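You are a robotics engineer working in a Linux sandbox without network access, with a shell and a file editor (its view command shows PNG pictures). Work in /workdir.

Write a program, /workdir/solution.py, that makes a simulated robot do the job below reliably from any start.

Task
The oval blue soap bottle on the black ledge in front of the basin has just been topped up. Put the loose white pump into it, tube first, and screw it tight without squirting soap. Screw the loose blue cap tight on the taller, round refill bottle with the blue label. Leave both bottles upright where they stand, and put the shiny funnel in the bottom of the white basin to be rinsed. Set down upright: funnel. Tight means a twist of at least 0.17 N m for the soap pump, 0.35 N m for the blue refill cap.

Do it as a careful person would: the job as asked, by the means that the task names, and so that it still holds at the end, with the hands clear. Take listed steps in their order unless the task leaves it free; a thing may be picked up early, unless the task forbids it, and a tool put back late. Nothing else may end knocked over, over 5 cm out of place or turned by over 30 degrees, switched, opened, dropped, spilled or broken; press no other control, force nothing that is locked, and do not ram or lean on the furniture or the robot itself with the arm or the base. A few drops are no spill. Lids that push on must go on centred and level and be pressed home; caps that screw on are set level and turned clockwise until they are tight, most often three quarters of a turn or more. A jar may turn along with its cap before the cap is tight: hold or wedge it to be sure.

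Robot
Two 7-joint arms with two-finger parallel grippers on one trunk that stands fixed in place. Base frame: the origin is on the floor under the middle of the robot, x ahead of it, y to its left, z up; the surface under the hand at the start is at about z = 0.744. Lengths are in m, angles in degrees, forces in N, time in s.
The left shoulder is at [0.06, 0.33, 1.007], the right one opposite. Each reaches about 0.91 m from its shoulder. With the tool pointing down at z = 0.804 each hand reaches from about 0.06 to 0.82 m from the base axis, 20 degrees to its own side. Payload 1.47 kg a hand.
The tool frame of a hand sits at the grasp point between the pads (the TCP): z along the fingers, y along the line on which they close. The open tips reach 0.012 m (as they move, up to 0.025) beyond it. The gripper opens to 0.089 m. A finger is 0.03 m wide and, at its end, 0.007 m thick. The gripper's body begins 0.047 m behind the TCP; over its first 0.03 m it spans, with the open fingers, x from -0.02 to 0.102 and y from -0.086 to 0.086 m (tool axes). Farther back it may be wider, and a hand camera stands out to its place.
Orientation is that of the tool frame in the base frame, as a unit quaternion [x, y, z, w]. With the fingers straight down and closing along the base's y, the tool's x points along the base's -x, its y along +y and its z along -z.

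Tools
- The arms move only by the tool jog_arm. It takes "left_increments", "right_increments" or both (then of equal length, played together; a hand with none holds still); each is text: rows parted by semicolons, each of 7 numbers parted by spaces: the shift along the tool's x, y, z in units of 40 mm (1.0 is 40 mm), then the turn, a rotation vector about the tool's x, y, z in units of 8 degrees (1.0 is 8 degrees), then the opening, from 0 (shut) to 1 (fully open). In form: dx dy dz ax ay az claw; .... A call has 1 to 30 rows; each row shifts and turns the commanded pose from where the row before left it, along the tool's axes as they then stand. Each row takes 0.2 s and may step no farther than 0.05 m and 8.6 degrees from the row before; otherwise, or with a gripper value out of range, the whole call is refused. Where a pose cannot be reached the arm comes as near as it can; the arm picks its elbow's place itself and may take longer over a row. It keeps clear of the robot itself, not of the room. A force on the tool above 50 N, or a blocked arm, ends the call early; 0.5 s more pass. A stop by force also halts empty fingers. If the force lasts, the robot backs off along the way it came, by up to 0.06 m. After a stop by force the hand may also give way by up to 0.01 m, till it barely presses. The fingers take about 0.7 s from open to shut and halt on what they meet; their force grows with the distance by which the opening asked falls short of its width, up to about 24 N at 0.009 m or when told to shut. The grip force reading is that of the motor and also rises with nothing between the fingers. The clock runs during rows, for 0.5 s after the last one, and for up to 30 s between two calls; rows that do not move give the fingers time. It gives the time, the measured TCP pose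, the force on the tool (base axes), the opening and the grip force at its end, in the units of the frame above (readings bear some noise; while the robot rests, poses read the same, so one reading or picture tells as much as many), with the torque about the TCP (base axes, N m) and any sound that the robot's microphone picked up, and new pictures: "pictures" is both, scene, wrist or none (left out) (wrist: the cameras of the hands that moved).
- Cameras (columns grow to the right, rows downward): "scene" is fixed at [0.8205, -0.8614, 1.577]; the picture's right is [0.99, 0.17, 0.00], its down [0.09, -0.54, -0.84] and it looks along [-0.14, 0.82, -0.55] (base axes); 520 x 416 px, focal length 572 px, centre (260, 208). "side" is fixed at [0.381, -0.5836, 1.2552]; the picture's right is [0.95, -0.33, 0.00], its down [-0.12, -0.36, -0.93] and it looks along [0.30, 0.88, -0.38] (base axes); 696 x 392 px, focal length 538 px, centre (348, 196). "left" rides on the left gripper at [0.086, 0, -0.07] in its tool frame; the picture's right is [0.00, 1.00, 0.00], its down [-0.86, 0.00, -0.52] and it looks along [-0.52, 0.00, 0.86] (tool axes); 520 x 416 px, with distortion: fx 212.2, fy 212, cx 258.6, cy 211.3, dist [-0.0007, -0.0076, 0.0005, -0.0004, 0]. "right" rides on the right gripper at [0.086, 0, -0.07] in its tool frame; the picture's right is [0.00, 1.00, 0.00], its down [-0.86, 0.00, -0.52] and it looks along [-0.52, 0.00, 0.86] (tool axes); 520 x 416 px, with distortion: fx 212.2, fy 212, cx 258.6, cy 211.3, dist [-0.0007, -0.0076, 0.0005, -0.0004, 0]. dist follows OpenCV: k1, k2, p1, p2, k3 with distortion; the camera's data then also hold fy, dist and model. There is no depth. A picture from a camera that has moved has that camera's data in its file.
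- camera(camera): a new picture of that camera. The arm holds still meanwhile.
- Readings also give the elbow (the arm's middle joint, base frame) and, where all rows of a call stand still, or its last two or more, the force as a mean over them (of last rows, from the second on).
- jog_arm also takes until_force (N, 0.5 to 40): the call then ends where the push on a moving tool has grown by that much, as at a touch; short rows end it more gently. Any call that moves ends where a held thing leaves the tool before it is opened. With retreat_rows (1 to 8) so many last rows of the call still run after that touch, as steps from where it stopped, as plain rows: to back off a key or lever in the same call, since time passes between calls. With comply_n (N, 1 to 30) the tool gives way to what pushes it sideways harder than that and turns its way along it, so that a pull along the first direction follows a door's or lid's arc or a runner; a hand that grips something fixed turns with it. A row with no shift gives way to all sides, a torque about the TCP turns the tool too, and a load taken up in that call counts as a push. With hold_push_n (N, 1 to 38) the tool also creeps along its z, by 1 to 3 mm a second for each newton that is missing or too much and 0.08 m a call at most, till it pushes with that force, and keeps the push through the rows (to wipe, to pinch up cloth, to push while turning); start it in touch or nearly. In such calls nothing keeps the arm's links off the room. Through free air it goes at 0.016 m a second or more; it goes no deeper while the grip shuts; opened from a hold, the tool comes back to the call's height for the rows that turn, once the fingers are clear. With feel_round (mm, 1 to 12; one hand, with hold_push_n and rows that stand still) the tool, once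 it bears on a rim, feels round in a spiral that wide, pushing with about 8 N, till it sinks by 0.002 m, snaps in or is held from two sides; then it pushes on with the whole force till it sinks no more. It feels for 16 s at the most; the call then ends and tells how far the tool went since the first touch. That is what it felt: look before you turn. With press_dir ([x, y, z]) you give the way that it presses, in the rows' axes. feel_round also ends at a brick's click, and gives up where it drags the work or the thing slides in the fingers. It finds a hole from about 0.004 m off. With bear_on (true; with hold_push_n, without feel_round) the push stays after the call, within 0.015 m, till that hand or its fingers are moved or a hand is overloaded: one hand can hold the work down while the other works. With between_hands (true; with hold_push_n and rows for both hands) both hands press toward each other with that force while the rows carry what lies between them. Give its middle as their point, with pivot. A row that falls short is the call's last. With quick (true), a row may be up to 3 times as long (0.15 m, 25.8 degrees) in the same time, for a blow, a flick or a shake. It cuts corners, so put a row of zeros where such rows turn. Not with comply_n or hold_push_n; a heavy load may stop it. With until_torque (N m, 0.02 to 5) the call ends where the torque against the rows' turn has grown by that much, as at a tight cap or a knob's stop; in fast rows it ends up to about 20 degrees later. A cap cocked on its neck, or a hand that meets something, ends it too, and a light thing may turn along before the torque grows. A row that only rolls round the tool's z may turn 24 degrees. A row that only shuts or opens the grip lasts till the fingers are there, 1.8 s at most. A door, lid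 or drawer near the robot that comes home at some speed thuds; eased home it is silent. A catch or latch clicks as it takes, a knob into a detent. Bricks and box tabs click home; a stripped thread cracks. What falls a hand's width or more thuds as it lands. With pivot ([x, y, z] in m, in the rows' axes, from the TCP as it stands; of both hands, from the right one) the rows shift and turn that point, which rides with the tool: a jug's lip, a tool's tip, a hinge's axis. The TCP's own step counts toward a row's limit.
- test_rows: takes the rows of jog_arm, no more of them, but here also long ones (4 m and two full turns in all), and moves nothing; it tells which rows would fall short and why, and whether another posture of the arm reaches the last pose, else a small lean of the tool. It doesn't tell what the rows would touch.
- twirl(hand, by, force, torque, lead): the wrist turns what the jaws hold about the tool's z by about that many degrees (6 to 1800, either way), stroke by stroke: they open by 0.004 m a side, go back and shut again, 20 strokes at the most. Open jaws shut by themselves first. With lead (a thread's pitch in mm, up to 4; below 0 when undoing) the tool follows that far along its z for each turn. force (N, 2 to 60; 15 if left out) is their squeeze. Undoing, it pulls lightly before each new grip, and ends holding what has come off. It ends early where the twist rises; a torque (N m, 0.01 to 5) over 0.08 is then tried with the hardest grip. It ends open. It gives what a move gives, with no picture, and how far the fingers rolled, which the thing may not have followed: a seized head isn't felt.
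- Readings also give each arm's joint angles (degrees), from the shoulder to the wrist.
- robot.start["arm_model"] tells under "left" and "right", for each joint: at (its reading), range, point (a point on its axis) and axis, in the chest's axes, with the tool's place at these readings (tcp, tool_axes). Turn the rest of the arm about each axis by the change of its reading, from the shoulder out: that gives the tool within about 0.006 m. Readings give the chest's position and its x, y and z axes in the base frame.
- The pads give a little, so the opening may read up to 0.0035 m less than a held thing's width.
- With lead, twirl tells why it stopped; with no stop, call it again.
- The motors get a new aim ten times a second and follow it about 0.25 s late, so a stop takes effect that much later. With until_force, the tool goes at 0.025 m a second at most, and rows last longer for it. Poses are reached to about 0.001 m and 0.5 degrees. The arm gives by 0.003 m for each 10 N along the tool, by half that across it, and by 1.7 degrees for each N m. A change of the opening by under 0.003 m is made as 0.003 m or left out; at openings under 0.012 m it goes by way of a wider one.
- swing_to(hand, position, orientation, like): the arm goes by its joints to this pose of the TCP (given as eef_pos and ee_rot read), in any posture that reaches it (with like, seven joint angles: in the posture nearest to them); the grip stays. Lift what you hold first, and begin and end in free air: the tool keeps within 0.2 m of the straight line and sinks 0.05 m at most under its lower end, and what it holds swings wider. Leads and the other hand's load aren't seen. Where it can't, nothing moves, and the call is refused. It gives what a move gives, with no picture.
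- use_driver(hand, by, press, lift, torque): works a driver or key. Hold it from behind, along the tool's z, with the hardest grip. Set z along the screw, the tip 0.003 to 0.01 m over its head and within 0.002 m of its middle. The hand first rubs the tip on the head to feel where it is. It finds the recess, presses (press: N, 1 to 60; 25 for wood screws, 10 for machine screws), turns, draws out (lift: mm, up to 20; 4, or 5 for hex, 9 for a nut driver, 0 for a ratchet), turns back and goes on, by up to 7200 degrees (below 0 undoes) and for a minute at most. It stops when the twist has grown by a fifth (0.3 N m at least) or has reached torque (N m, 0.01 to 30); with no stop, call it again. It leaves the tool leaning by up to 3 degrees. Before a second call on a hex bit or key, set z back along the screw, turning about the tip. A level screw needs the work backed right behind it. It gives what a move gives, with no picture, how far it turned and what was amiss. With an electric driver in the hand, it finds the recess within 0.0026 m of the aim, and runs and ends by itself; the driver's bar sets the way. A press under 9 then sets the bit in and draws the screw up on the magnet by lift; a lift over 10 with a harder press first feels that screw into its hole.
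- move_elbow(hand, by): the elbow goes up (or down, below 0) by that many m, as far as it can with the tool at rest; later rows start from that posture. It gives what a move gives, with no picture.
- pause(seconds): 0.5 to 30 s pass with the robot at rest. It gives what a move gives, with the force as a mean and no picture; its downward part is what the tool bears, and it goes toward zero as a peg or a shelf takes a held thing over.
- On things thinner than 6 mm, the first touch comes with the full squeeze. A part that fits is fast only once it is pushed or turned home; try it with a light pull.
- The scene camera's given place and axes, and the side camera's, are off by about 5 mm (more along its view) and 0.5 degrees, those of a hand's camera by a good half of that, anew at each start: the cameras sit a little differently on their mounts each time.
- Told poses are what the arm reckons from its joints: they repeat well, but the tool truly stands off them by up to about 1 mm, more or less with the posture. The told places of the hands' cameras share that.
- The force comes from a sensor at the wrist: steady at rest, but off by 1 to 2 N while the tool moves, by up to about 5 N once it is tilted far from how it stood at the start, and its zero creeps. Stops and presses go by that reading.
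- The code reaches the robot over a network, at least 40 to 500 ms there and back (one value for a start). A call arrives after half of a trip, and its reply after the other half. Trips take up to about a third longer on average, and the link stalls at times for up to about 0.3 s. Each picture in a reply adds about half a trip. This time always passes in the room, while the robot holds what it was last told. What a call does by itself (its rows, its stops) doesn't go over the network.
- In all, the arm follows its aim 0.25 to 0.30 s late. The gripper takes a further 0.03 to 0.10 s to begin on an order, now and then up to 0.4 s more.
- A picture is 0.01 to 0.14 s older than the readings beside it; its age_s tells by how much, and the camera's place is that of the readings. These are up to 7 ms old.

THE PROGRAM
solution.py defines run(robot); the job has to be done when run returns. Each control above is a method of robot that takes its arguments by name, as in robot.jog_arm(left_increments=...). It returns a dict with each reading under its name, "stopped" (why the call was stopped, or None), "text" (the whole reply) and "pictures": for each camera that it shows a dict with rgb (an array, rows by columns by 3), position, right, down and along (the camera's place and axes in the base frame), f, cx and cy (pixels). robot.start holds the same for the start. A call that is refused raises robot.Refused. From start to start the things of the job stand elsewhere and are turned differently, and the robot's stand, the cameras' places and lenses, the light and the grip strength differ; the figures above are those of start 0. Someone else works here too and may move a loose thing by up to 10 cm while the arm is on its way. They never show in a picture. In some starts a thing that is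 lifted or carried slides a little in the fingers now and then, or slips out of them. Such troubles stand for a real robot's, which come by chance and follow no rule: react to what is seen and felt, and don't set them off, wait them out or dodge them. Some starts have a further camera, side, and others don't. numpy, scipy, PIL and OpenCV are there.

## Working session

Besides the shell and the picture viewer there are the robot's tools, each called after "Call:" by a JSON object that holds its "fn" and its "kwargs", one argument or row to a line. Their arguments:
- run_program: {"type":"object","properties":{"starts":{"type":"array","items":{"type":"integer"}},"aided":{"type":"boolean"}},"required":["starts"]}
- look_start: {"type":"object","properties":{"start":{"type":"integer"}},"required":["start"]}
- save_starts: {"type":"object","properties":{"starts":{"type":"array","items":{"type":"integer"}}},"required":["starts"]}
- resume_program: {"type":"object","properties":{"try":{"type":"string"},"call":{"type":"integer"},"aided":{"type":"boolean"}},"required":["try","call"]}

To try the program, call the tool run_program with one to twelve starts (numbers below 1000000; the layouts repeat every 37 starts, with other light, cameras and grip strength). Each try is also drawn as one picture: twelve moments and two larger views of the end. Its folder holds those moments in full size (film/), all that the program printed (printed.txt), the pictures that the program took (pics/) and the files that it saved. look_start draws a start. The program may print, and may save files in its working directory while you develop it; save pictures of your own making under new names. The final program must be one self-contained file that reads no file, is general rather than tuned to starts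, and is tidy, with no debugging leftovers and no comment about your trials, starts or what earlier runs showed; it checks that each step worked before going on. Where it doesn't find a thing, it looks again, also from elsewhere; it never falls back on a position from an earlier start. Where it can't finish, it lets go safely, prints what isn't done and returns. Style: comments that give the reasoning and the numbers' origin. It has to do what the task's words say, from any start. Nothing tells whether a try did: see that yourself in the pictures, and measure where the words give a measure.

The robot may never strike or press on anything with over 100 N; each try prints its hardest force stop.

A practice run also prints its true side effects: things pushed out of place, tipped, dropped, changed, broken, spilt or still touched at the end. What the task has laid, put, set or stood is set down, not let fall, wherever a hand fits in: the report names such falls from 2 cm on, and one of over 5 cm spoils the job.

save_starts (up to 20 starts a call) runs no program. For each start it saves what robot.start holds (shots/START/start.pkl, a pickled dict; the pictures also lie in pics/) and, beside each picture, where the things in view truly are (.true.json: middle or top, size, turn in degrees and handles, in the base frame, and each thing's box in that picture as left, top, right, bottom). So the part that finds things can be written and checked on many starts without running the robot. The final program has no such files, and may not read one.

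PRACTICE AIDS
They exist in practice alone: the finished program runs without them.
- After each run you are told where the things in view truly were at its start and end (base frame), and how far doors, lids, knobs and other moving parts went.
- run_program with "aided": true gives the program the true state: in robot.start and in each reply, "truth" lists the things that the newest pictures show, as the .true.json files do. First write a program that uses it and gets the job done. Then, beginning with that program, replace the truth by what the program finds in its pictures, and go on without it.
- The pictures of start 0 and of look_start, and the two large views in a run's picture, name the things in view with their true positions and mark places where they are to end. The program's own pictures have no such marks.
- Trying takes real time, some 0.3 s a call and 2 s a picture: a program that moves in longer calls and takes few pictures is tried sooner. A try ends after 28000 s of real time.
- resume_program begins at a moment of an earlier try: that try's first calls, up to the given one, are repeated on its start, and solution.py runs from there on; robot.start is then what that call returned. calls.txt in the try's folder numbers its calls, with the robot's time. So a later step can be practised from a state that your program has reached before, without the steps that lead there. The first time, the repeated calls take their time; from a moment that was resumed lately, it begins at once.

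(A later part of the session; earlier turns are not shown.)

```bash
cd /workdir && cat dev/parts/0*.py dev/parts/10_kin.py dev/parts/20_room.py
```

```text
import copy
import math

import cv2
import numpy as np
from scipy import ndimage, optimize
from scipy.spatial.distance import cdist
from scipy.spatial.transform import Rotation

UP = np.array([0.0, 0.0, 1.0])
OTHER = {"left": "right", "right": "left"}
LEDGE_Z = 0.744
OPEN = 0.0889


def unit(v):
    return np.asarray(v, float) / np.linalg.norm(v)


def heading(degrees):
    return np.array([math.cos(math.radians(degrees)), math.sin(math.radians(degrees)), 0.0])


def azimuth(v):
    return math.degrees(math.atan2(v[1], v[0]))


def tilt(T):
    return math.degrees(math.acos(min(1, T[2, 2])))


def turn(axis, degrees):
    return Rotation.from_rotvec(unit(axis) * math.radians(degrees)).as_matrix()


def pose(position, axes=np.eye(3)):
    T = np.eye(4)
    T[:3, :3], T[:3, 3] = axes, position
    return T


def place(T, points):
    return np.asarray(points) @ T[:3, :3].T + T[:3, 3]


def shifted(T, by):
    return pose(T[:3, 3] + by, T[:3, :3])


def backed(T, by):
    return shifted(T, -by * T[:3, 2])


def about(centre, degrees):
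    R = turn(UP, degrees)
    return pose(centre - R @ centre, R)


def tool_axes(facing, lean):
    """lean 0: fingers down, camera toward azimuth `facing`; lean 90: fingers point that way, camera on top."""
    x = heading(facing)
    down = np.column_stack([x, np.cross(-UP, x), -UP])
    return down @ turn([0, 1, 0], lean)


def between(A, B, step, degrees):
    spin = Rotation.from_matrix(A[:3, :3].T @ B[:3, :3]).as_rotvec()
    way = B[:3, 3] - A[:3, 3]
    n = max(1, math.ceil(np.linalg.norm(way) / step), math.ceil(math.degrees(np.linalg.norm(spin)) / degrees))
    return [pose(A[:3, 3] + way * i / n, A[:3, :3] @ Rotation.from_rotvec(spin * i / n).as_matrix())
            for i in range(1, n + 1)]


def tip_reach(opening):
    swing = 0.0355 - (OPEN - opening) / 2
    return math.sqrt(0.055 ** 2 - swing ** 2) - 0.030


def hand_balls(opening):
    y, z = opening / 2, tip_reach(opening)
    half = [(x, y + 0.004, z - back, 0.004) for x in (-0.011, 0.011) for back in (0.006, 0.018)]
    half += [(0, y + 0.009, z - 0.033, 0.013), (0, y + 0.012, z - 0.046, 0.014), (0, y + 0.026, z - 0.061, 0.016),
             (0, 0.03, -0.068, 0.023), (0, 0.024, -0.095, 0.034), (0, 0.018, -0.13, 0.04), (-0.043, 0.009, -0.096, 0.02)]
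    middle = [(0, 0, -0.069, 0.023), (0.086, 0, -0.078, 0.02), (0.056, 0, -0.106, 0.013),
              (0, 0, -0.17, 0.048), (0, 0, -0.21, 0.052), (0, 0, -0.25, 0.06)]
    return np.array(half + [(x, -y, z, r) for x, y, z, r in half] + middle)


class Arm:
    def __init__(self, start, hand):
        model = start["arm_model"][hand]
        chest = pose(start["chest position"], np.array(start["chest axes"]).T)
        self.zero = np.radians(model["at"])
        self.low, self.high = np.radians(model["range"]).T
        self.points = place(chest, model["point"])
        self.axes = np.array([unit(chest[:3, :3] @ a) for a in model["axis"]])
        self.tool = chest @ pose(model["tcp"], Rotation.from_matrix(np.array(model["tool_axes"]).T).as_matrix())
        self.cross = np.array([np.cross(np.eye(3), a) for a in self.axes])

    def forward(self, Q):
        angle = (Q - self.zero)[..., None, None]
        turns = np.eye(3) + np.sin(angle) * self.cross + (1 - np.cos(angle)) * (self.cross @ self.cross)
        R, t = np.tile(np.eye(3), (len(Q), 1, 1)), np.zeros((len(Q), 3))
        points, axes = [], []
        for j in range(7):
            points.append(R @ self.points[j] + t)
            axes.append(R @ self.axes[j])
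            R = R @ turns[:, j]
            t = points[-1] - R @ self.points[j]
        return R @ self.tool[:3, 3] + t, R @ self.tool[:3, :3], np.stack(points, 1), np.stack(axes, 1)

    def solve(self, Q, T, rounds):
        for i in range(rounds + 1):
            tcp, R, points, axes = self.forward(Q)
            miss = np.c_[T[:3, 3] - tcp, 0.25 * Rotation.from_matrix(T[:3, :3] @ R.transpose(0, 2, 1)).as_rotvec()]
            J = np.concatenate([np.cross(axes, tcp[:, None] - points), 0.25 * axes], 2)
            JJ = J.transpose(0, 2, 1) @ J
            if i == rounds:
                return Q, np.sqrt(np.abs(np.linalg.eigvalsh(JJ)[:, 0])) * (np.linalg.norm(miss, axis=1) < 0.001)
            step = (J @ np.linalg.solve(JJ + 1e-4 * np.eye(6), miss[..., None]))[..., 0]
            step /= np.maximum(1, np.abs(step).max(1, keepdims=True) / 0.5)
            Q = np.clip(Q + step, self.low, self.high)

    def balls(self, Q, carried):
        tcp, R, points, axes = self.forward(Q)
        shoulder, top, elbow, wrist = points[:, 1], points[:, 2], points[:, 3], points[:, 4]
        along = axes[:, 4] * np.sign(np.sum(axes[:, 4] * (wrist - elbow), 1, keepdims=True))
        links = [(shoulder - 0.14 * UP, 0.07), (shoulder, 0.07), (shoulder - 0.08 * axes[:, 1], 0.06),
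                 (0.65 * shoulder + 0.35 * top - 0.06 * axes[:, 1], 0.065), (0.35 * shoulder + 0.65 * top, 0.065),
                 (elbow - 0.02 * axes[:, 3], 0.065), (elbow + 0.085 * axes[:, 3], 0.06),
                 (0.65 * elbow + 0.35 * (wrist - 0.22 * along) + 0.075 * axes[:, 3], 0.06),
                 (wrist - 0.25 * along + 0.03 * axes[:, 3], 0.06), (wrist - 0.18 * along, 0.055),
                 (wrist - 0.12 * along - 0.01 * axes[:, 5], 0.06), (wrist - 0.06 * along - 0.04 * axes[:, 5], 0.055),
                 (wrist - 0.055 * axes[:, 5], 0.055), (wrist, 0.06)]
        centres = np.concatenate([np.stack([centre for centre, _ in links], 1),
                                  tcp[:, None] + carried[:, :3] @ R.transpose(0, 2, 1)], 1)
        return centres, np.r_[[radius + 0.006 for _, radius in links], carried[:, 3]]


class Unfinished(Exception):
    """A step did not work out; the text says why."""


class Dropped(Unfinished):
    """The thing in the hand has left it."""


def box_distance(P, low, high):
    q = np.maximum(np.array(low) - P, P - np.array(high))
    return np.linalg.norm(np.maximum(q, 0), axis=-1) + np.minimum(q.max(-1), 0)


def rim_distance(P):
    return box_distance(P[..., :2], (-0.065, -0.13), (0.065, 0.13)) - 0.11


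RIM_Z, BASIN_Z = 0.874, 0.78
LEDGE_X, COUNTER_Y, WALL_Y = -0.307, -0.262, 0.275
TOPS = [((LEDGE_X, -1.2, 0), (0.3, 0.3, LEDGE_Z)), ((-0.72, -1.2, 0), (0.3, COUNTER_Y, LEDGE_Z))]
FIXTURES = [((-0.72, WALL_Y, 0), (0.3, 0.4, 2.5)),  # side wall
            ((-0.735, WALL_Y - 0.005, 0), (-0.69, 0.4, 2.5)),  # door frame at its end
            ((0.24, -1.2, 0), (0.4, 0.4, 2.5)),  # back wall
            ((-0.29, 0.225, 1.2), (0.06, 0.3, 1.36)),  # towel hook
            ((0.08, -0.03, 0.98), (0.3, 0.03, 1.1)),  # tap
            ((-0.30, -1.2, 0), (0.3, -0.55, 1.0))]  # toiletries on the counter
OWN_STAND = [((-0.3, -0.45, 0), (0.175, 0.45, 0.745)), ((-0.15, -0.03, 0), (-0.08, 0.03, 2.0)),
             ((-0.15, -0.09, 1.45), (0.06, 0.09, 2.0)), ((-0.5, -1.0, 0), (-0.2, 1.0, 2.0))]


def room_clearance(room, centres, radii):
    P = place(np.linalg.inv(room), centres)
    out, z = rim_distance(P), P[..., 2]
    bowl = np.stack([out + 0.2 * np.maximum(0, RIM_Z - 0.03 - z), z], -1)
    solid = [box_distance(P, *box) for box in FIXTURES] + [box_distance(centres, *box) for box in OWN_STAND]
    solid.append(box_distance(bowl, (-0.015, 0), (0, RIM_Z)))
    level = [box_distance(P, *box) for box in TOPS] + [box_distance(bowl, (-1, 0), (-0.01, BASIN_Z))]
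    return np.minimum(np.min(solid, 0) - radii, 5 * (np.min(level, 0) - radii))


def ring(radius, z, r, n=8):
    return [(radius * math.cos(2 * math.pi * i / n), radius * math.sin(2 * math.pi * i / n), z, r) for i in range(n)]


BALLS = {
    "soap": np.array([(x, 0, z, 0.029) for x in (-0.013, 0.013) for z in (0.03, 0.05, 0.068)]
                     + [(0, 0, 0.086, 0.025), (0, 0, 0.11, 0.015)]),
    "refill": np.array([(0, 0, z, 0.035) for z in (0.03, 0.05, 0.07, 0.09, 0.105, 0.118)] + [(0, 0, 0.16, 0.018)]),
    "cap": np.array(ring(0.009, 0.009, 0.008, 4)),
    "funnel": np.array(ring(0.03, 0.007, 0.006) + [(0, 0, 0.022, 0.021), (0, 0, 0.05, 0.007), (0, 0, 0.072, 0.006)]),
    "pump": np.array([(0, 0, 0, 0.0135), (0, 0, 0.02, 0.007), (0, 0, 0.036, 0.009), (0.018, 0, 0.037, 0.006),
                      (0.032, 0, 0.036, 0.006), (0, 0, -0.022, 0.007), (0, 0, -0.04, 0.004), (0, 0, -0.06, 0.003),
                      (-0.002, 0, -0.08, 0.003), (-0.005, 0, -0.106, 0.003)]),
}


def balls_of(name, T):
    return np.c_[place(T, BALLS[name][:, :3]), BALLS[name][:, 3]]cat: 'dev/parts/0*.py': No such file or directory
```

```bash
cd /workdir && cat dev/parts/25_shapes.py dev/parts/30_rig.py
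```

```text
BRIGHT, DARK, BLUE, MILKY, GLASS = (1, 0, 0.3, 0), (-1, 0, 0, 0), (0, 1.5, 0, 0), (0.4, 0.5, 0.6, 0), (0, 1, 0.3, 0)
LILAC, CREAM, CLEAR = (0.25, 0, 0.5, 14), (0.35, 0, 0.55, -14), (0.5, 0, 0.6, 0)


def rings(profile, n=32, squareness=2):
    """Points round the z axis for rows (z, radius) or (z, half length, half width), in mm."""
    angles = np.linspace(0, 2 * np.pi, n, endpoint=False)
    x, y = np.array([np.cos(angles), np.sin(angles)]) / np.linalg.norm([np.cos(angles), np.sin(angles)], squareness, 0)
    return np.concatenate([np.c_[row[1] * x, row[-1] * y, np.full(n, row[0])] for row in profile]) / 1000


def block(xs, ys, zs):
    return np.array([(x, y, z) for x in xs for y in ys for z in zs]) / 1000


def finger_shape(opening):
    """The blade, pad and rib of each finger, and the knuckles, links and body behind them."""
    tip = np.array([0, opening / 2, tip_reach(opening)])
    blade = [block((-13.8, 13.8), ys, zs) for ys, zs in (((0, 2.5), (-37.8, -2)), ((2.5, 7.5), (-40, -0.5)), ((2.5, 10.5), (-40, -18.5)))]
    joints = [block((-14, 17), (2.5, 15), (-62, -41)) + tip,
              np.r_[block((-14, 14), (8, 20), (-46,)) + tip, block((-14, 14), (8, 50), (-72,)) + tip * (1, 1, 0.6)]]
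    return ([(part + tip) * (1, side, 1) for part in blade for side in (1, -1)],
            [part * (1, side, 1) for part in joints for side in (1, -1)] + [block((-37, 37), (-40, 40), (-80, -50.5))])


BASIN = [(rings([(872, 175.5, 237), (840, 174, 235), (805, 171, 228), (770, 155, 215), (750, 125, 175)], 64, 4.1), BRIGHT),
         (rings([(872, 175.5, 237)], 64, 4.1), BRIGHT), (rings([(780, 28)]), DARK)]
PUMP_TOP = [(part, LILAC) for part in (
    rings([(-8.5, 14.2), (7, 14.2), (8.5, 12.5)]), rings([(8.5, 7.5), (14.5, 7.5)]), rings([(14.5, 3.6), (25.5, 3.6)]),
    rings([(25.5, 6.2), (34.5, 6.2)]), block((6, 35), (-2, 2), (31.5, 35)),
    np.r_[rings([(35, 10.5), (40, 10.5), (41.5, 8)]), block((35,), (-4, 4), (34, 39))])]
CHAMBER = [(rings([(-8.5, 6), (-24, 6), (-27, 3.5)]), LILAC), (rings([(-27, 3.5), (-42, 3.3)]), LILAC)]
TUBE = [rings([(z, 2.1)], 12) + (x / 1000, 0, 0) for x, z in ((0, -42), (-0.5, -65), (-2.5, -88), (-6, -109.5))]
SHAPES = {
    "soap": [(rings([(2, 31.5, 21.5), (8, 37.5, 27.5), (20, 39, 29.5), (35, 40, 29), (50, 38, 28.5), (64, 35.5, 25.5)], 32, 2.1), BLUE),
             (rings([(64, 36, 26), (80, 29.5, 22.5), (90, 24, 19.5), (100, 14.5, 13), (105, 11)]), GLASS),
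             (rings([(105, 12), (121, 12)]), GLASS), (rings([(122, 12)]), BRIGHT)],
    "refill": [(rings([(-1, 32), (4, 34.3), (120, 33.1), (128, 30.7), (135, 28), (141, 24), (155, 13.2)]), MILKY),
               (rings([(155, 13), (171.5, 13)]), MILKY)],
    "cap": [(rings([(0, 16.5), (16.5, 16.5), (18, 15)]), BLUE)],
    "funnel": [(rings([(1, 36), (4, 36), (42, 7)]), CREAM), (rings([(42, 5.2), (78.5, 3.8)]), CREAM)],
    "pump": PUMP_TOP + CHAMBER + [(np.r_[a, b], CLEAR) for a, b in zip(TUBE, TUBE[1:])],
}


POSTURE_RANGE = np.radians([(-110, -60, -110, 0, -150, -80, -175), (110, 100, 110, 160, 150, 130, 175)])
TRAVEL_COST = np.array([1, 1, 1, 1, 0.7, 0.7, 0.2])
LEAST_GAP = 0.003
WIDTH = {"pump": 0.0285, "cap": 0.033, "funnel": 0.0105, "soap": 0.079, "refill": 0.0645}
REST = {"left": np.radians([-42, -38, 30, 100, 15, 108, 0]), "right": np.radians([5, -30, 0, 110, 0, 100, 0])}


class Rig:
    """The robot with what it knows of its surroundings."""

    def __init__(self, robot):
        self.robot = robot
        self.reading = robot.start
        self.arms = {hand: Arm(robot.start, hand) for hand in OTHER}
        self.claw = {hand: 1.0 for hand in OTHER}
        self.held = {hand: None for hand in OTHER}
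        self.mount = {}
        self.room = None
        self.things = {}
        self.taken_from = None
        self.random = np.random.default_rng(0)

    def tool(self, hand):
        return pose(self.reading[hand + "_eef_pos"], Rotation.from_quat(self.reading[hand + "_ee_rot"]).as_matrix())

    def joints(self, hand):
        return np.radians(self.reading[hand + "_joint angles"])

    def opening(self, hand):
        return self.reading[hand + "_gripper_width"]

    def force(self, hand):
        return np.array(self.reading[hand + "_contact_force"])

    def twist(self, hand):
        return self.reading[hand + "_wrist_torque"][2]

    def call(self, control, **arguments):
        self.reading = getattr(self.robot, control)(**arguments)
        for hand, held in self.held.items():
            if held and self.claw[hand] == 0 and self.opening(hand) < 0.5 * WIDTH[held[0]]:
                self.held[hand] = None
                del self.things[held[0]]
                raise Dropped("the %s slipped out of the fingers" % held[0])
        return self.reading["stopped"]

    def holding(self, hand):
        return self.tool(hand) @ self.held[hand][1]

    def where(self):
        """The poses of the known things, those in the hands included."""
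        return {**self.things, **{held[0]: self.holding(hand) for hand, held in self.held.items() if held}}

    def carried(self, hand, opening=None, held=None):
        balls = hand_balls(self.opening(hand) if opening is None else opening)
        held = held or self.held[hand]
        return np.r_[balls, balls_of(*held)] if held else balls

    def gaps(self, hand, centres, radii, ignore):
        other = OTHER[hand]
        near, sizes = self.arms[other].balls(self.joints(other)[None], self.carried(other))
        in_hand = [held[0] for held in self.held.values() if held]
        near = np.vstack([np.c_[near[0], sizes]] + [balls_of(name, T) for name, T in self.things.items()
                                                    if name not in ignore and name not in in_hand])
        gaps = (cdist(centres.reshape(-1, 3), near[:, :3]) - near[:, 3]).min(1).reshape(len(centres), -1) - radii
        return np.minimum(gaps, room_clearance(self.room, centres, radii))

    def clearance(self, hand, Q, carried, ignore=()):
        centres, radii = self.arms[hand].balls(Q, carried)
        own = np.linalg.norm(centres[:, 14:, None] - centres[:, None, :9], axis=3) - radii[14:, None] - radii[:9]
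        return np.minimum(self.gaps(hand, centres, radii, ignore).min(1), own.min((1, 2)) - 0.054)

    def rate(self, hand, Q, poses, carried, ignore=()):
        """Follows the poses from each posture as jog_arm does; gives the last postures and the least margins."""
        arm = self.arms[hand]
        margin = np.full(len(Q), 0.02)
        Q = Q.copy()
        for T in [poses[0]] + [T for A, B in zip(poses, poses[1:]) for T in between(A, B, 0.025, 15)]:
            live = margin > -0.01
            if not live.any():
                break
            Q[live], ease = arm.solve(Q[live], T, 4)
            spare = np.degrees(np.minimum(Q[live] - arm.low, arm.high - Q[live]).min(1)) - 3
            bent = np.degrees(Q[live, 3]) - 27
            margin[live] = np.min([margin[live], self.clearance(hand, Q[live], carried, ignore),
                                   spare / 500, bent / 1000, (ease - 0.03) / 2], 0)
        return Q, margin

    def postures(self, hand, T, n=60):
        arm = self.arms[hand]
        seeds = np.r_[self.joints(hand)[None], self.random.uniform(*POSTURE_RANGE, (n, 7))]
        Q, ease = arm.solve(seeds, T, 30)
        return Q[(ease > 0) & np.all((POSTURE_RANGE[0] <= Q) & (Q <= POSTURE_RANGE[1]), 1)]

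    def choose(self, hand, options, carried, ignore=()):
        """Of options (penalty, poses), the one and the posture with the best margin: (margin, index, posture)."""
        bounds = []
        for penalty, poses in options:
            centres = np.array([place(T, carried[:, :3]) for T in poses])
            bounds.append(min(0.02, self.gaps(hand, centres, carried[:, 3], ignore).min()))
        best = (-np.inf, -1, None, None)
        for index in sorted(range(len(options)), key=lambda i: options[i][0] - bounds[i]):
            penalty, poses = options[index]
            if bounds[index] < LEAST_GAP or bounds[index] - penalty < best[0] + 0.004:
                continue
            Q = self.postures(hand, poses[0])
            if len(Q):
                margin = self.rate(hand, Q, poses, carried, ignore)[1]
                travel = np.linalg.norm((Q - self.joints(hand)) * TRAVEL_COST, axis=1)
                score = margin - penalty - 0.002 * travel - (margin < LEAST_GAP)
                i = np.argmax(score)
                if score[i] > best[0]:
                    best = (score[i], margin[i], index, Q[i])
        return best[1:]

    def route(self, hand, goal, margin):
        arm, carried, start = self.arms[hand], self.carried(hand), self.joints(hand)
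        ends = np.array([start, goal])
        least = np.minimum(self.clearance(hand, ends, carried), 0.02) - 0.003
        lowest = arm.forward(ends)[0][:, 2].min() - 0.02

        def free(a, b):
            Q = np.linspace(a, b, 2 + int(np.abs(b - a).sum() / 0.05))
            need = np.minimum((least + 0.05 * np.linalg.norm(Q[:, None] - ends, axis=2)).min(1), margin)
            return arm.forward(Q)[0][:, 2].min() > lowest and all((self.clearance(hand, Q[k::4], carried) > need[k::4]).all() for k in range(min(4, len(Q))))

        if free(start, goal):
            return [goal]
        trees = [[[start]], [[goal]]]
        for attempt in range(400):
            mine, theirs = trees[attempt % 2], trees[1 - attempt % 2]
            aim = np.clip(start + self.random.uniform() * (goal - start) + self.random.normal(0, 0.15 + attempt / 300, 7),
                          arm.low + 0.1, arm.high - 0.1)
            branch = min(mine, key=lambda way: np.linalg.norm(way[-1] - aim))
            new = branch[-1] + (aim - branch[-1]) * min(1, 0.7 / np.linalg.norm(aim - branch[-1]))
            if not free(branch[-1], new):
                continue
            mine.append(branch + [new])
            link = min(theirs, key=lambda way: np.linalg.norm(way[-1] - new))
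            if free(new, link[-1]):
                way = (mine[-1] + link[::-1])[::-1 if attempt % 2 else 1]
                short, i = [], 0
                while i < len(way) - 1:
                    i = next(j for j in range(len(way) - 1, i, -1) if j == i + 1 or free(way[i], way[j]))
                    short.append(way[i])
                return short
        return None

    def swing(self, hand, goal):
        for margin in (0.02, 0.015, 0.01, 0.007):
            way = self.route(hand, goal, margin) or []
            hops = [q for a, b in zip([self.joints(hand)] + way, way)
                    for q in np.linspace(a, b, 2 + int(np.abs(b - a)[:6].max() / 0.8))[1:]]
            if hops and all(self.hop(hand, q) for q in hops):
                return True
        return False

    def hop(self, hand, q):
        tcp, R = self.arms[hand].forward(q[None])[:2]
        try:
            stopped = self.call("swing_to", hand=hand, position=list(tcp[0]), like=list(np.degrees(q)),
                                orientation=list(Rotation.from_matrix(R[0]).as_quat()))
        except self.robot.Refused:
            poses = [self.tool(hand), pose(tcp[0], R[0])]
            if self.rate(hand, self.joints(hand)[None], poses, self.carried(hand))[1][0] < 0.005:
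                return False
            stopped = self.jog(hand, poses[1:])
        if stopped:
            raise Unfinished(stopped)
        return np.abs(self.joints(hand) - q).max() < 0.25

    def jog(self, hand, poses, opening=None, step=0.03, degrees=8, rest=0, **options):
        if opening is not None:
            self.claw[hand] = opening / OPEN
        path = [self.tool(hand)]
        for T in poses:
            path += between(path[-1], T, step, degrees)
        path = path[1:] + [path[-1]] * rest
        while path:
            A, rows = self.tool(hand), []
            while path and len(rows) < 29:
                for B in between(A, path.pop(0), 0.045, 8.5):
                    D = np.linalg.inv(A) @ B
                    spin = Rotation.from_matrix(D[:3, :3]).as_rotvec(degrees=True)
                    rows.append(" ".join("%.5f" % v for v in [*D[:3, 3] / 0.04, *spin / 8, self.claw[hand]]))
                    A = B
            stopped = self.call("jog_arm", **{hand + "_increments": "; ".join(rows)}, **options)
            if stopped:
                return stopped
        return None

    def move(self, hand, poses, opening=None, **options):
        stopped = self.jog(hand, poses, opening, **options)
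        if stopped:
            raise Unfinished("the %s arm was %s" % (hand, stopped))

    def settle(self, hand, T):
        for attempt in range(3):
            self.move(hand, [T], step=0.015)
            if np.linalg.norm(self.tool(hand)[:3, 3] - T[:3, 3]) < 0.0007:
                return

    def grip(self, hand, opening):
        self.move(hand, [], opening, rest=1)
        return self.opening(hand)

    def go(self, hand, options, opening=None, ignore=()):
        """Brings the hand to the first pose of the best option, in a posture fit for the rest; gives its poses."""
        carried = self.carried(hand, opening)
        if opening is not None and opening < self.opening(hand) - 0.002:
            self.grip(hand, opening)
        for attempt in range(5):
            margin, index, q = self.choose(hand, options, carried, ignore)
            if margin < LEAST_GAP:
                continue
            poses, now = options[index][1], self.carried(hand)
            start, goal = self.tool(hand), poses[0]
            need = min(0.015, self.clearance(hand, np.array([self.joints(hand), q]), now).min() - 0.003)
            top = max(start[2, 3], goal[2, 3], 0.98)
            for vias in ([], [backed(start, 0.04), backed(goal, 0.04)], [shifted(T, (top - T[2, 3]) * UP) for T in (start, goal)]):
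                Q, on_the_way = self.rate(hand, self.joints(hand)[None], [start] + vias + [goal], now)
                if on_the_way[0] > need and self.rate(hand, Q, poses, carried, ignore)[1][0] > 0.7 * margin:
                    self.move(hand, vias + [goal])
                    break
            else:
                if not self.swing(hand, q):
                    continue
            self.move(hand, [goal], opening)
            if self.rate(hand, self.joints(hand)[None], poses, carried, ignore)[1][0] > 0.5 * margin:
                return poses
        raise Unfinished("the %s arm finds no free way" % hand)

    def lift(self, hand, height, ignore=()):
        balls, poses = self.carried(hand), [self.tool(hand)]
        nudges = np.array([(x, y, a) for x in (0, -1, 1) for y in (0, -1, 1) for a in (0, -1, 1)])
        while poses[-1][2, 3] < poses[0][2, 3] + height:
            rise = 0.003 if len(poses) < 4 else 0.01
            tries = [shifted(about(poses[-1][:3, 3], 1.5 * a) @ poses[-1], [0.003 * x, 0.003 * y, rise]) for x, y, a in nudges]
            gaps = self.gaps(hand, np.array([place(T, balls[:, :3]) for T in tries]), balls[:, 3], ignore)
            cost = np.sum(np.maximum(0, 0.012 - gaps) ** 3, 1) + 3e-8 * np.abs(nudges).sum(1)
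            poses.append(tries[np.argmin(cost)])
        self.move(hand, poses[1:])

    def picture(self, camera):
        return self.robot.camera(camera=camera)["pictures"][camera]


def axis_of(rig, bottle, z):
    return np.r_[rig.things[bottle][:2, 3], z]
```

```bash
cd /workdir && cat dev/parts/35_view.py dev/parts/40_sight.py
```

```text
class View:
    """A picture, the camera that took it, and what hides the things from that camera."""

    def __init__(self, picture, camera=None):
        axes = Rotation.from_matrix(np.column_stack([picture[k] for k in ("right", "down", "along")])).as_matrix()
        self.camera = pose(picture["position"], axes) if camera is None else camera
        self.focal = np.array([picture["f"], picture.get("fy", picture["f"])])
        self.centre = np.array([picture["cx"], picture["cy"]]) - 0.5
        self.lens = picture.get("dist", np.zeros(5))
        rgb = np.asarray(picture["rgb"], np.float32)
        root = np.sqrt((rgb + 3) / (np.percentile(rgb, 95, axis=(0, 1)).astype(np.float32) + 3))
        looks = np.dstack([root.mean(2), root[..., 2] - root[..., 0]])
        self.looks = {reach: cv2.GaussianBlur(looks, (0, 0), 0.6 * reach) for reach in (1, 2, 3, 4, 8)}
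        self.cover = np.full(rgb.shape[:2], 9, np.float32)
        self.cover[:3] = self.cover[-3:] = self.cover[:, :3] = self.cover[:, -3:] = 0

    def project(self, P):
        """Pixels and depths; what is behind the camera or far off its axis gets a depth of 99."""
        C = (P - self.camera[:3, 3]) @ self.camera[:3, :3]
        depth = np.maximum(C[..., 2], 0.01)
        x, y = np.clip(C[..., 0] / depth, -2.5, 2.5), np.clip(C[..., 1] / depth, -2.5, 2.5)
        k1, k2, p1, p2, k3 = self.lens
        r = np.minimum(x * x + y * y, 3)
        bulge = 1 + r * (k1 + r * (k2 + r * k3))
        u = x * bulge + 2 * p1 * x * y + p2 * (r + 2 * x * x)
        v = y * bulge + 2 * p2 * x * y + p1 * (r + 2 * y * y)
        return (np.stack([u, v], -1) * self.focal + self.centre).astype(np.float32), np.where(C[..., 2] > 0.01, depth, 99)

    def without(self, parts):
        """This view with convex parts entered into its map of the nearest thing at each pixel."""
        view = copy.copy(self)
        for part in parts:
            pixels, depth = self.project(part)
            if np.median(depth) < 9:
                layer = np.full_like(view.cover, 9)
                hull = cv2.convexHull(np.rint(pixels).astype(np.int32))
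                cv2.fillConvexPoly(layer, hull, float(np.median(depth)))
                cv2.polylines(layer, [hull], True, float(np.median(depth)), 4)
                view.cover = np.minimum(view.cover, layer)
        return view

    def outline(self, shape, T, spacing):
        """Samples of the outline of a shape at T: points in its own frame, outward normals in the picture, looks."""
        hulls, samples = [], []
        for points, look in shape:
            pixels = self.project(place(T, points))[0]
            order = cv2.convexHull(pixels, returnPoints=False)[:, 0]
            order = np.r_[order, order[0]]
            sides = np.diff(pixels[order], axis=0)
            way = np.r_[0, np.cumsum(np.linalg.norm(sides, axis=1))]
            marks = np.arange(spacing / 2, way[-1], spacing)
            along = sides[np.searchsorted(way, marks) - 1]
            hulls.append(pixels[order])
            samples.append(np.column_stack([*(np.interp(marks, way, c) for c in np.c_[points, pixels][order].T),
                                            along[:, ::-1] * (1, -1) / np.linalg.norm(along, axis=1, keepdims=True),
                                            np.tile(look, (len(marks), 1))]))
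        kept = [row for i, rows in enumerate(samples) for row in rows
                if np.ptp(shape[i][0][:, 2]) == 0 or all(cv2.pointPolygonTest(hull, tuple(row[3:5] + row[5:7]), False) < 0
                                                         for j, hull in enumerate(hulls) if j != i)]
        kept = np.reshape(kept, (-1, 11))
        return kept[:, :3], kept[:, 5:7].astype(np.float32), kept[:, 7:].astype(np.float32)

    def support(self, outline, poses, reach):
        """For each pose and sample: how well an edge shows there (-1 to 1); not a number where it is out of sight."""
        points, normals, look = outline
        if not len(points):
            return np.zeros((len(poses), 0))
        pixels, depth = self.project(points @ poses[:, :3, :3].transpose(0, 2, 1) + poses[:, None, :3, 3])
        inner, outer = (cv2.remap(self.looks[reach], pixels + side * reach * normals, None, cv2.INTER_LINEAR) for side in (-1, 1))
        light, blue = np.moveaxis(inner - outer, 2, 0)
        tint = blue * np.minimum(inner, outer)[..., 0] ** 3
        edge = look[:, 0] * light + look[:, 1] * blue + look[:, 2] * np.abs(light) + np.maximum(0, look[:, 3] * tint)
        return np.where(cv2.remap(self.cover, pixels, None, cv2.INTER_NEAREST) > depth, edge / (np.abs(edge) + 0.1), np.nan)


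def moved(T, steps, frame):
    """T shifted (m) and turned (radians) by each row of steps, along and about the axes of `frame`."""
    D = np.tile(np.eye(4), (len(steps), 1, 1))
    D[:, :3, :3], D[:, :3, 3] = Rotation.from_rotvec(steps[:, 3:]).as_matrix(), steps[:, :3]
    return frame @ D @ np.linalg.inv(frame) @ T


def supports(views, outlines, poses, reach):
    return np.hstack([view.support(outline, poses, reach) for view, outline in zip(views, outlines)])


def fit(shape, start, spread, views, frame=None, reaches=(4, 2, 1)):
    """The pose near `start` whose outline the views show best, and the support of the samples in sight."""
    frame = pose(start[:3, 3]) if frame is None else frame
    spread = np.array(spread, float) * np.repeat([0.001, math.pi / 180], 3)
    random = np.random.default_rng(0)
    T, best, scatter = start, np.zeros(6), np.eye(6)
    for reach in reaches:
        outlines = [view.outline(shape, T, 1 + reach) for view in views]
        for _ in range(7 if reach == 1 else 3):
            tries = best + random.normal(size=(160, 6)) @ np.linalg.cholesky(scatter).T * (spread > 0)
            edges = supports(views, outlines, moved(start, tries * spread, frame), reach)
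            elite = tries[np.argsort(0.25 * np.sum(tries ** 2, 1) - np.nansum(edges - 0.2, 1))[:20]]
            scatter = 0.25 * scatter + 0.75 * (elite - best).T @ (elite - best) / len(elite) + 1e-6 * np.eye(6)
            best = elite.mean(0)
        T = moved(start, best[None] * spread, frame)[0]
    edges = supports(views, [view.outline(shape, T, 1 + reach) for view in views], T[None], reach)
    return T, edges[np.isfinite(edges)]


def scan(shape, anchors, half, step, views, reach):
    """Tries the shape on a level grid round each anchor; gives each anchor's best pose, the best ones first."""
    line = np.arange(-half, half + step / 2, step)
    shifts = np.array([pose([x, y, 0]) - np.eye(4) for x in line for y in line])
    found = []
    for T in anchors:
        edges = supports(views, [view.outline(shape, T, 1 + reach) for view in views], T + shifts, reach)
        score = np.nansum(edges - 0.2, 1)
        found.append((score.max(), T + shifts[score.argmax()]))
    return [T for _, T in sorted(found, key=lambda entry: -entry[0])]


SPHERE = rings([(1000 * math.sin(a), 1000 * math.cos(a)) for a in np.radians(range(-75, 76, 30))], 12)
CELLS = ([(x, y, LEDGE_Z) for x in (-0.275, -0.215, -0.155) for y in np.arange(-0.47, 0.26, 0.06)]
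         + [(x, y, LEDGE_Z) for x in (-0.455, -0.395, -0.335, -0.095, -0.035) for y in (-0.41, -0.35, -0.29)]
         + [(x, y, BASIN_Z) for x in (-0.09, -0.03, 0.03, 0.09) for y in np.arange(-0.15, 0.16, 0.06)])
LYING = [pose([0, 0, 0.0145], turn(UP, yaw) @ turn([0, 1, 0], 90) @ turn(UP, spin))
         for yaw in range(0, 360, 10) for spin in (76, -76)]
STANCES = {"pump": LYING, "soap": [pose([0, 0, 0], turn(UP, yaw)) for yaw in range(0, 180, 15)]}
CORES = {"pump": [(0.0145 * (SPHERE + UP), BRIGHT)]}
CLEARLY = {"soap": 0.36, "refill": 0.45, "pump": 0.5, "cap": 0.4, "funnel": 0.45}
STILL_THERE = {"soap": 0.22, "refill": 0.22, "pump": 0.45, "cap": 0.35, "funnel": 0.35}


def look(rig, hand):
    """The view of a hand's camera, less its own gripper and the other arm."""
    T, other = rig.tool(hand), OTHER[hand]
    blades, joints = finger_shape(rig.opening(hand))
    centres, radii = rig.arms[other].balls(rig.joints(other)[None], hand_balls(rig.opening(other)))
    return View(rig.picture(hand), T @ rig.mount[hand]).without(
        [place(T, part) for part in blades + joints] + [c + r * SPHERE for c, r in zip(centres[0], radii)])


def calibrate(rig, hand):
    """Finds the camera's true place on the hand from the dark fingers in front of the white basin."""
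    T, (blades, joints) = rig.tool(hand), finger_shape(rig.opening(hand))
    view = View(rig.picture(hand)).without([place(T, part) for part in joints])
    view.cover = np.where(view.cover < 9, 0, view.cover)
    seen, edges = fit([(part, DARK) for part in blades], T, (2.5, 2.5, 4, 0.3, 0.3, 0.3), [view], view.camera, (8, 4, 2, 1, 1))
    rig.mount[hand] = np.linalg.inv(seen) @ view.camera
    return edges.mean() > 0.5


def apart(rig, name, views):
    """The views less all known things but this one."""
    parts = [place(T, points) for other, T in rig.where().items() if other != name for points, _ in SHAPES[other]]
    return [view.without(parts) for view in views]


def find_basin(rig, views):
    """Places the room by the basin's outline; tells whether it showed."""
    if rig.room is None:
        grid = [pose([x, y, 0]) for x in np.arange(0.55, 1.2, 0.1) for y in np.arange(-0.2, 0.6, 0.1)]
        room, edges = fit(BASIN, scan(BASIN, grid, 0.05, 0.01, views, 4)[0], (8, 8, 0, 0, 0, 1), views, reaches=(8, 4))
    else:
        room, edges = fit(BASIN, rig.room, (10, 10, 0, 0, 0, 1), views, reaches=(8, 4, 2, 1))
    print("basin", room[:2, 3], azimuth(room[:3, 0]), edges.mean(), len(edges))
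    if len(edges) > 100 and edges.mean() > 0.3:
        rig.room = room
        return True
    return False


def free_spot(rig, name, T):
    balls = balls_of(name, T)
    others = [balls_of(other, P) for other, P in rig.where().items() if other != name]
    room = room_clearance(rig.room, balls[:, :3], np.minimum(balls[:, 3], balls[:, 2] - LEDGE_Z)).min()
    return room > -0.015 and all((cdist(balls[:, :3], near[:, :3]) - balls[:, 3:] - near[:, 3]).min() > -0.01 for near in others)


def find(rig, name, views):
    """Searches the ledge, the counter and the basin for a thing; tells whether it showed."""
    views, shape, found = apart(rig, name, views), SHAPES[name], []
    for spot in scan(CORES.get(name, shape), [rig.room @ pose(cell) for cell in CELLS], 0.03, 0.004, views, 3)[:8]:
        T = scan(shape, [spot @ stance for stance in STANCES.get(name, [np.eye(4)])], 0.008, 0.002, views, 2)[0]
        T, edges = fit(shape, T, (4, 4, 0, 0, 0, 12 * (name in STANCES)), views)
        if len(edges) >= 20 and edges.mean() > CLEARLY[name] and free_spot(rig, name, T):
            found.append((np.sum(edges - 0.2), T))
    if found:
        rig.things[name] = max(found, key=lambda entry: entry[0])[1]
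    return bool(found)


def confirm(rig, name, views):
    """Refines the place of a thing that stands or lies about where it was; forgets it if it is seen to be gone."""
    views, shape = apart(rig, name, views), SHAPES[name]
    T = scan(shape, [rig.things[name]], 0.01, 0.002, views, 3)[0]
    T, edges = fit(shape, T, (3, 3, 0, 0, 0, 3 * (name == "pump")), views)
    print("confirm", name, np.round(edges.mean(), 2), len(edges))
    if len(edges) >= 20 and edges.mean() < STILL_THERE[name]:
        del rig.things[name]
    elif len(edges) >= 30:
        rig.things[name] = T
    return name in rig.things


def check_held(rig, hand, others=()):
    """Measures how the held thing sits in the fingers; gives the views taken."""
    name, start, T = rig.held[hand][0], rig.holding(hand), rig.tool(hand)
    views = [look(rig, hand)] + [look(rig, other) for other in others]
    slide = (3, 0.5, 4, 4 if name == "pump" else 0.5, 3 if name == "pump" or others else 1, 0.5)
    seen, edges = fit(SHAPES[name], start, slide, apart(rig, name, views), pose(place(start, GRIP_Z[name] * UP), T[:3, :3]))
    print("held", name, np.round(edges.mean(), 2), len(edges))
    if len(edges) >= 30 and edges.mean() > 0.25:
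        rig.held[hand] = (name, np.linalg.inv(T) @ seen)
    return views


def check_top(rig, top, bottle, views):
    """Measures the top on its bottle, with the nozzle's direction; tells whether it showed there."""
    shape = PUMP_TOP if top == "pump" else SHAPES[top]
    level = pose(axis_of(rig, bottle, rig.things[top][2, 3]))
    turns = [level @ pose([0, 0, 0], turn(UP, a)) for a in (range(0, 360, 10) if top == "pump" else [0])]
    T, edges = fit(shape, scan(shape, turns, 0.004, 0.002, views, 3)[0], (2, 2, 4, 3, 3, 5), views)
    print("top", top, np.round(edges.mean(), 2), len(edges))
    if len(edges) < 30 or edges.mean() < 0.3:
        return False
    if tilt(T) < 5:
        T = fit(shape, pose(T[:3, 3], turn(UP, azimuth(T[:3, 0]))), (1, 1, 0, 0, 0, 2), views[:1], reaches=(2, 1))[0]
    rig.things[top] = T
    return True
```

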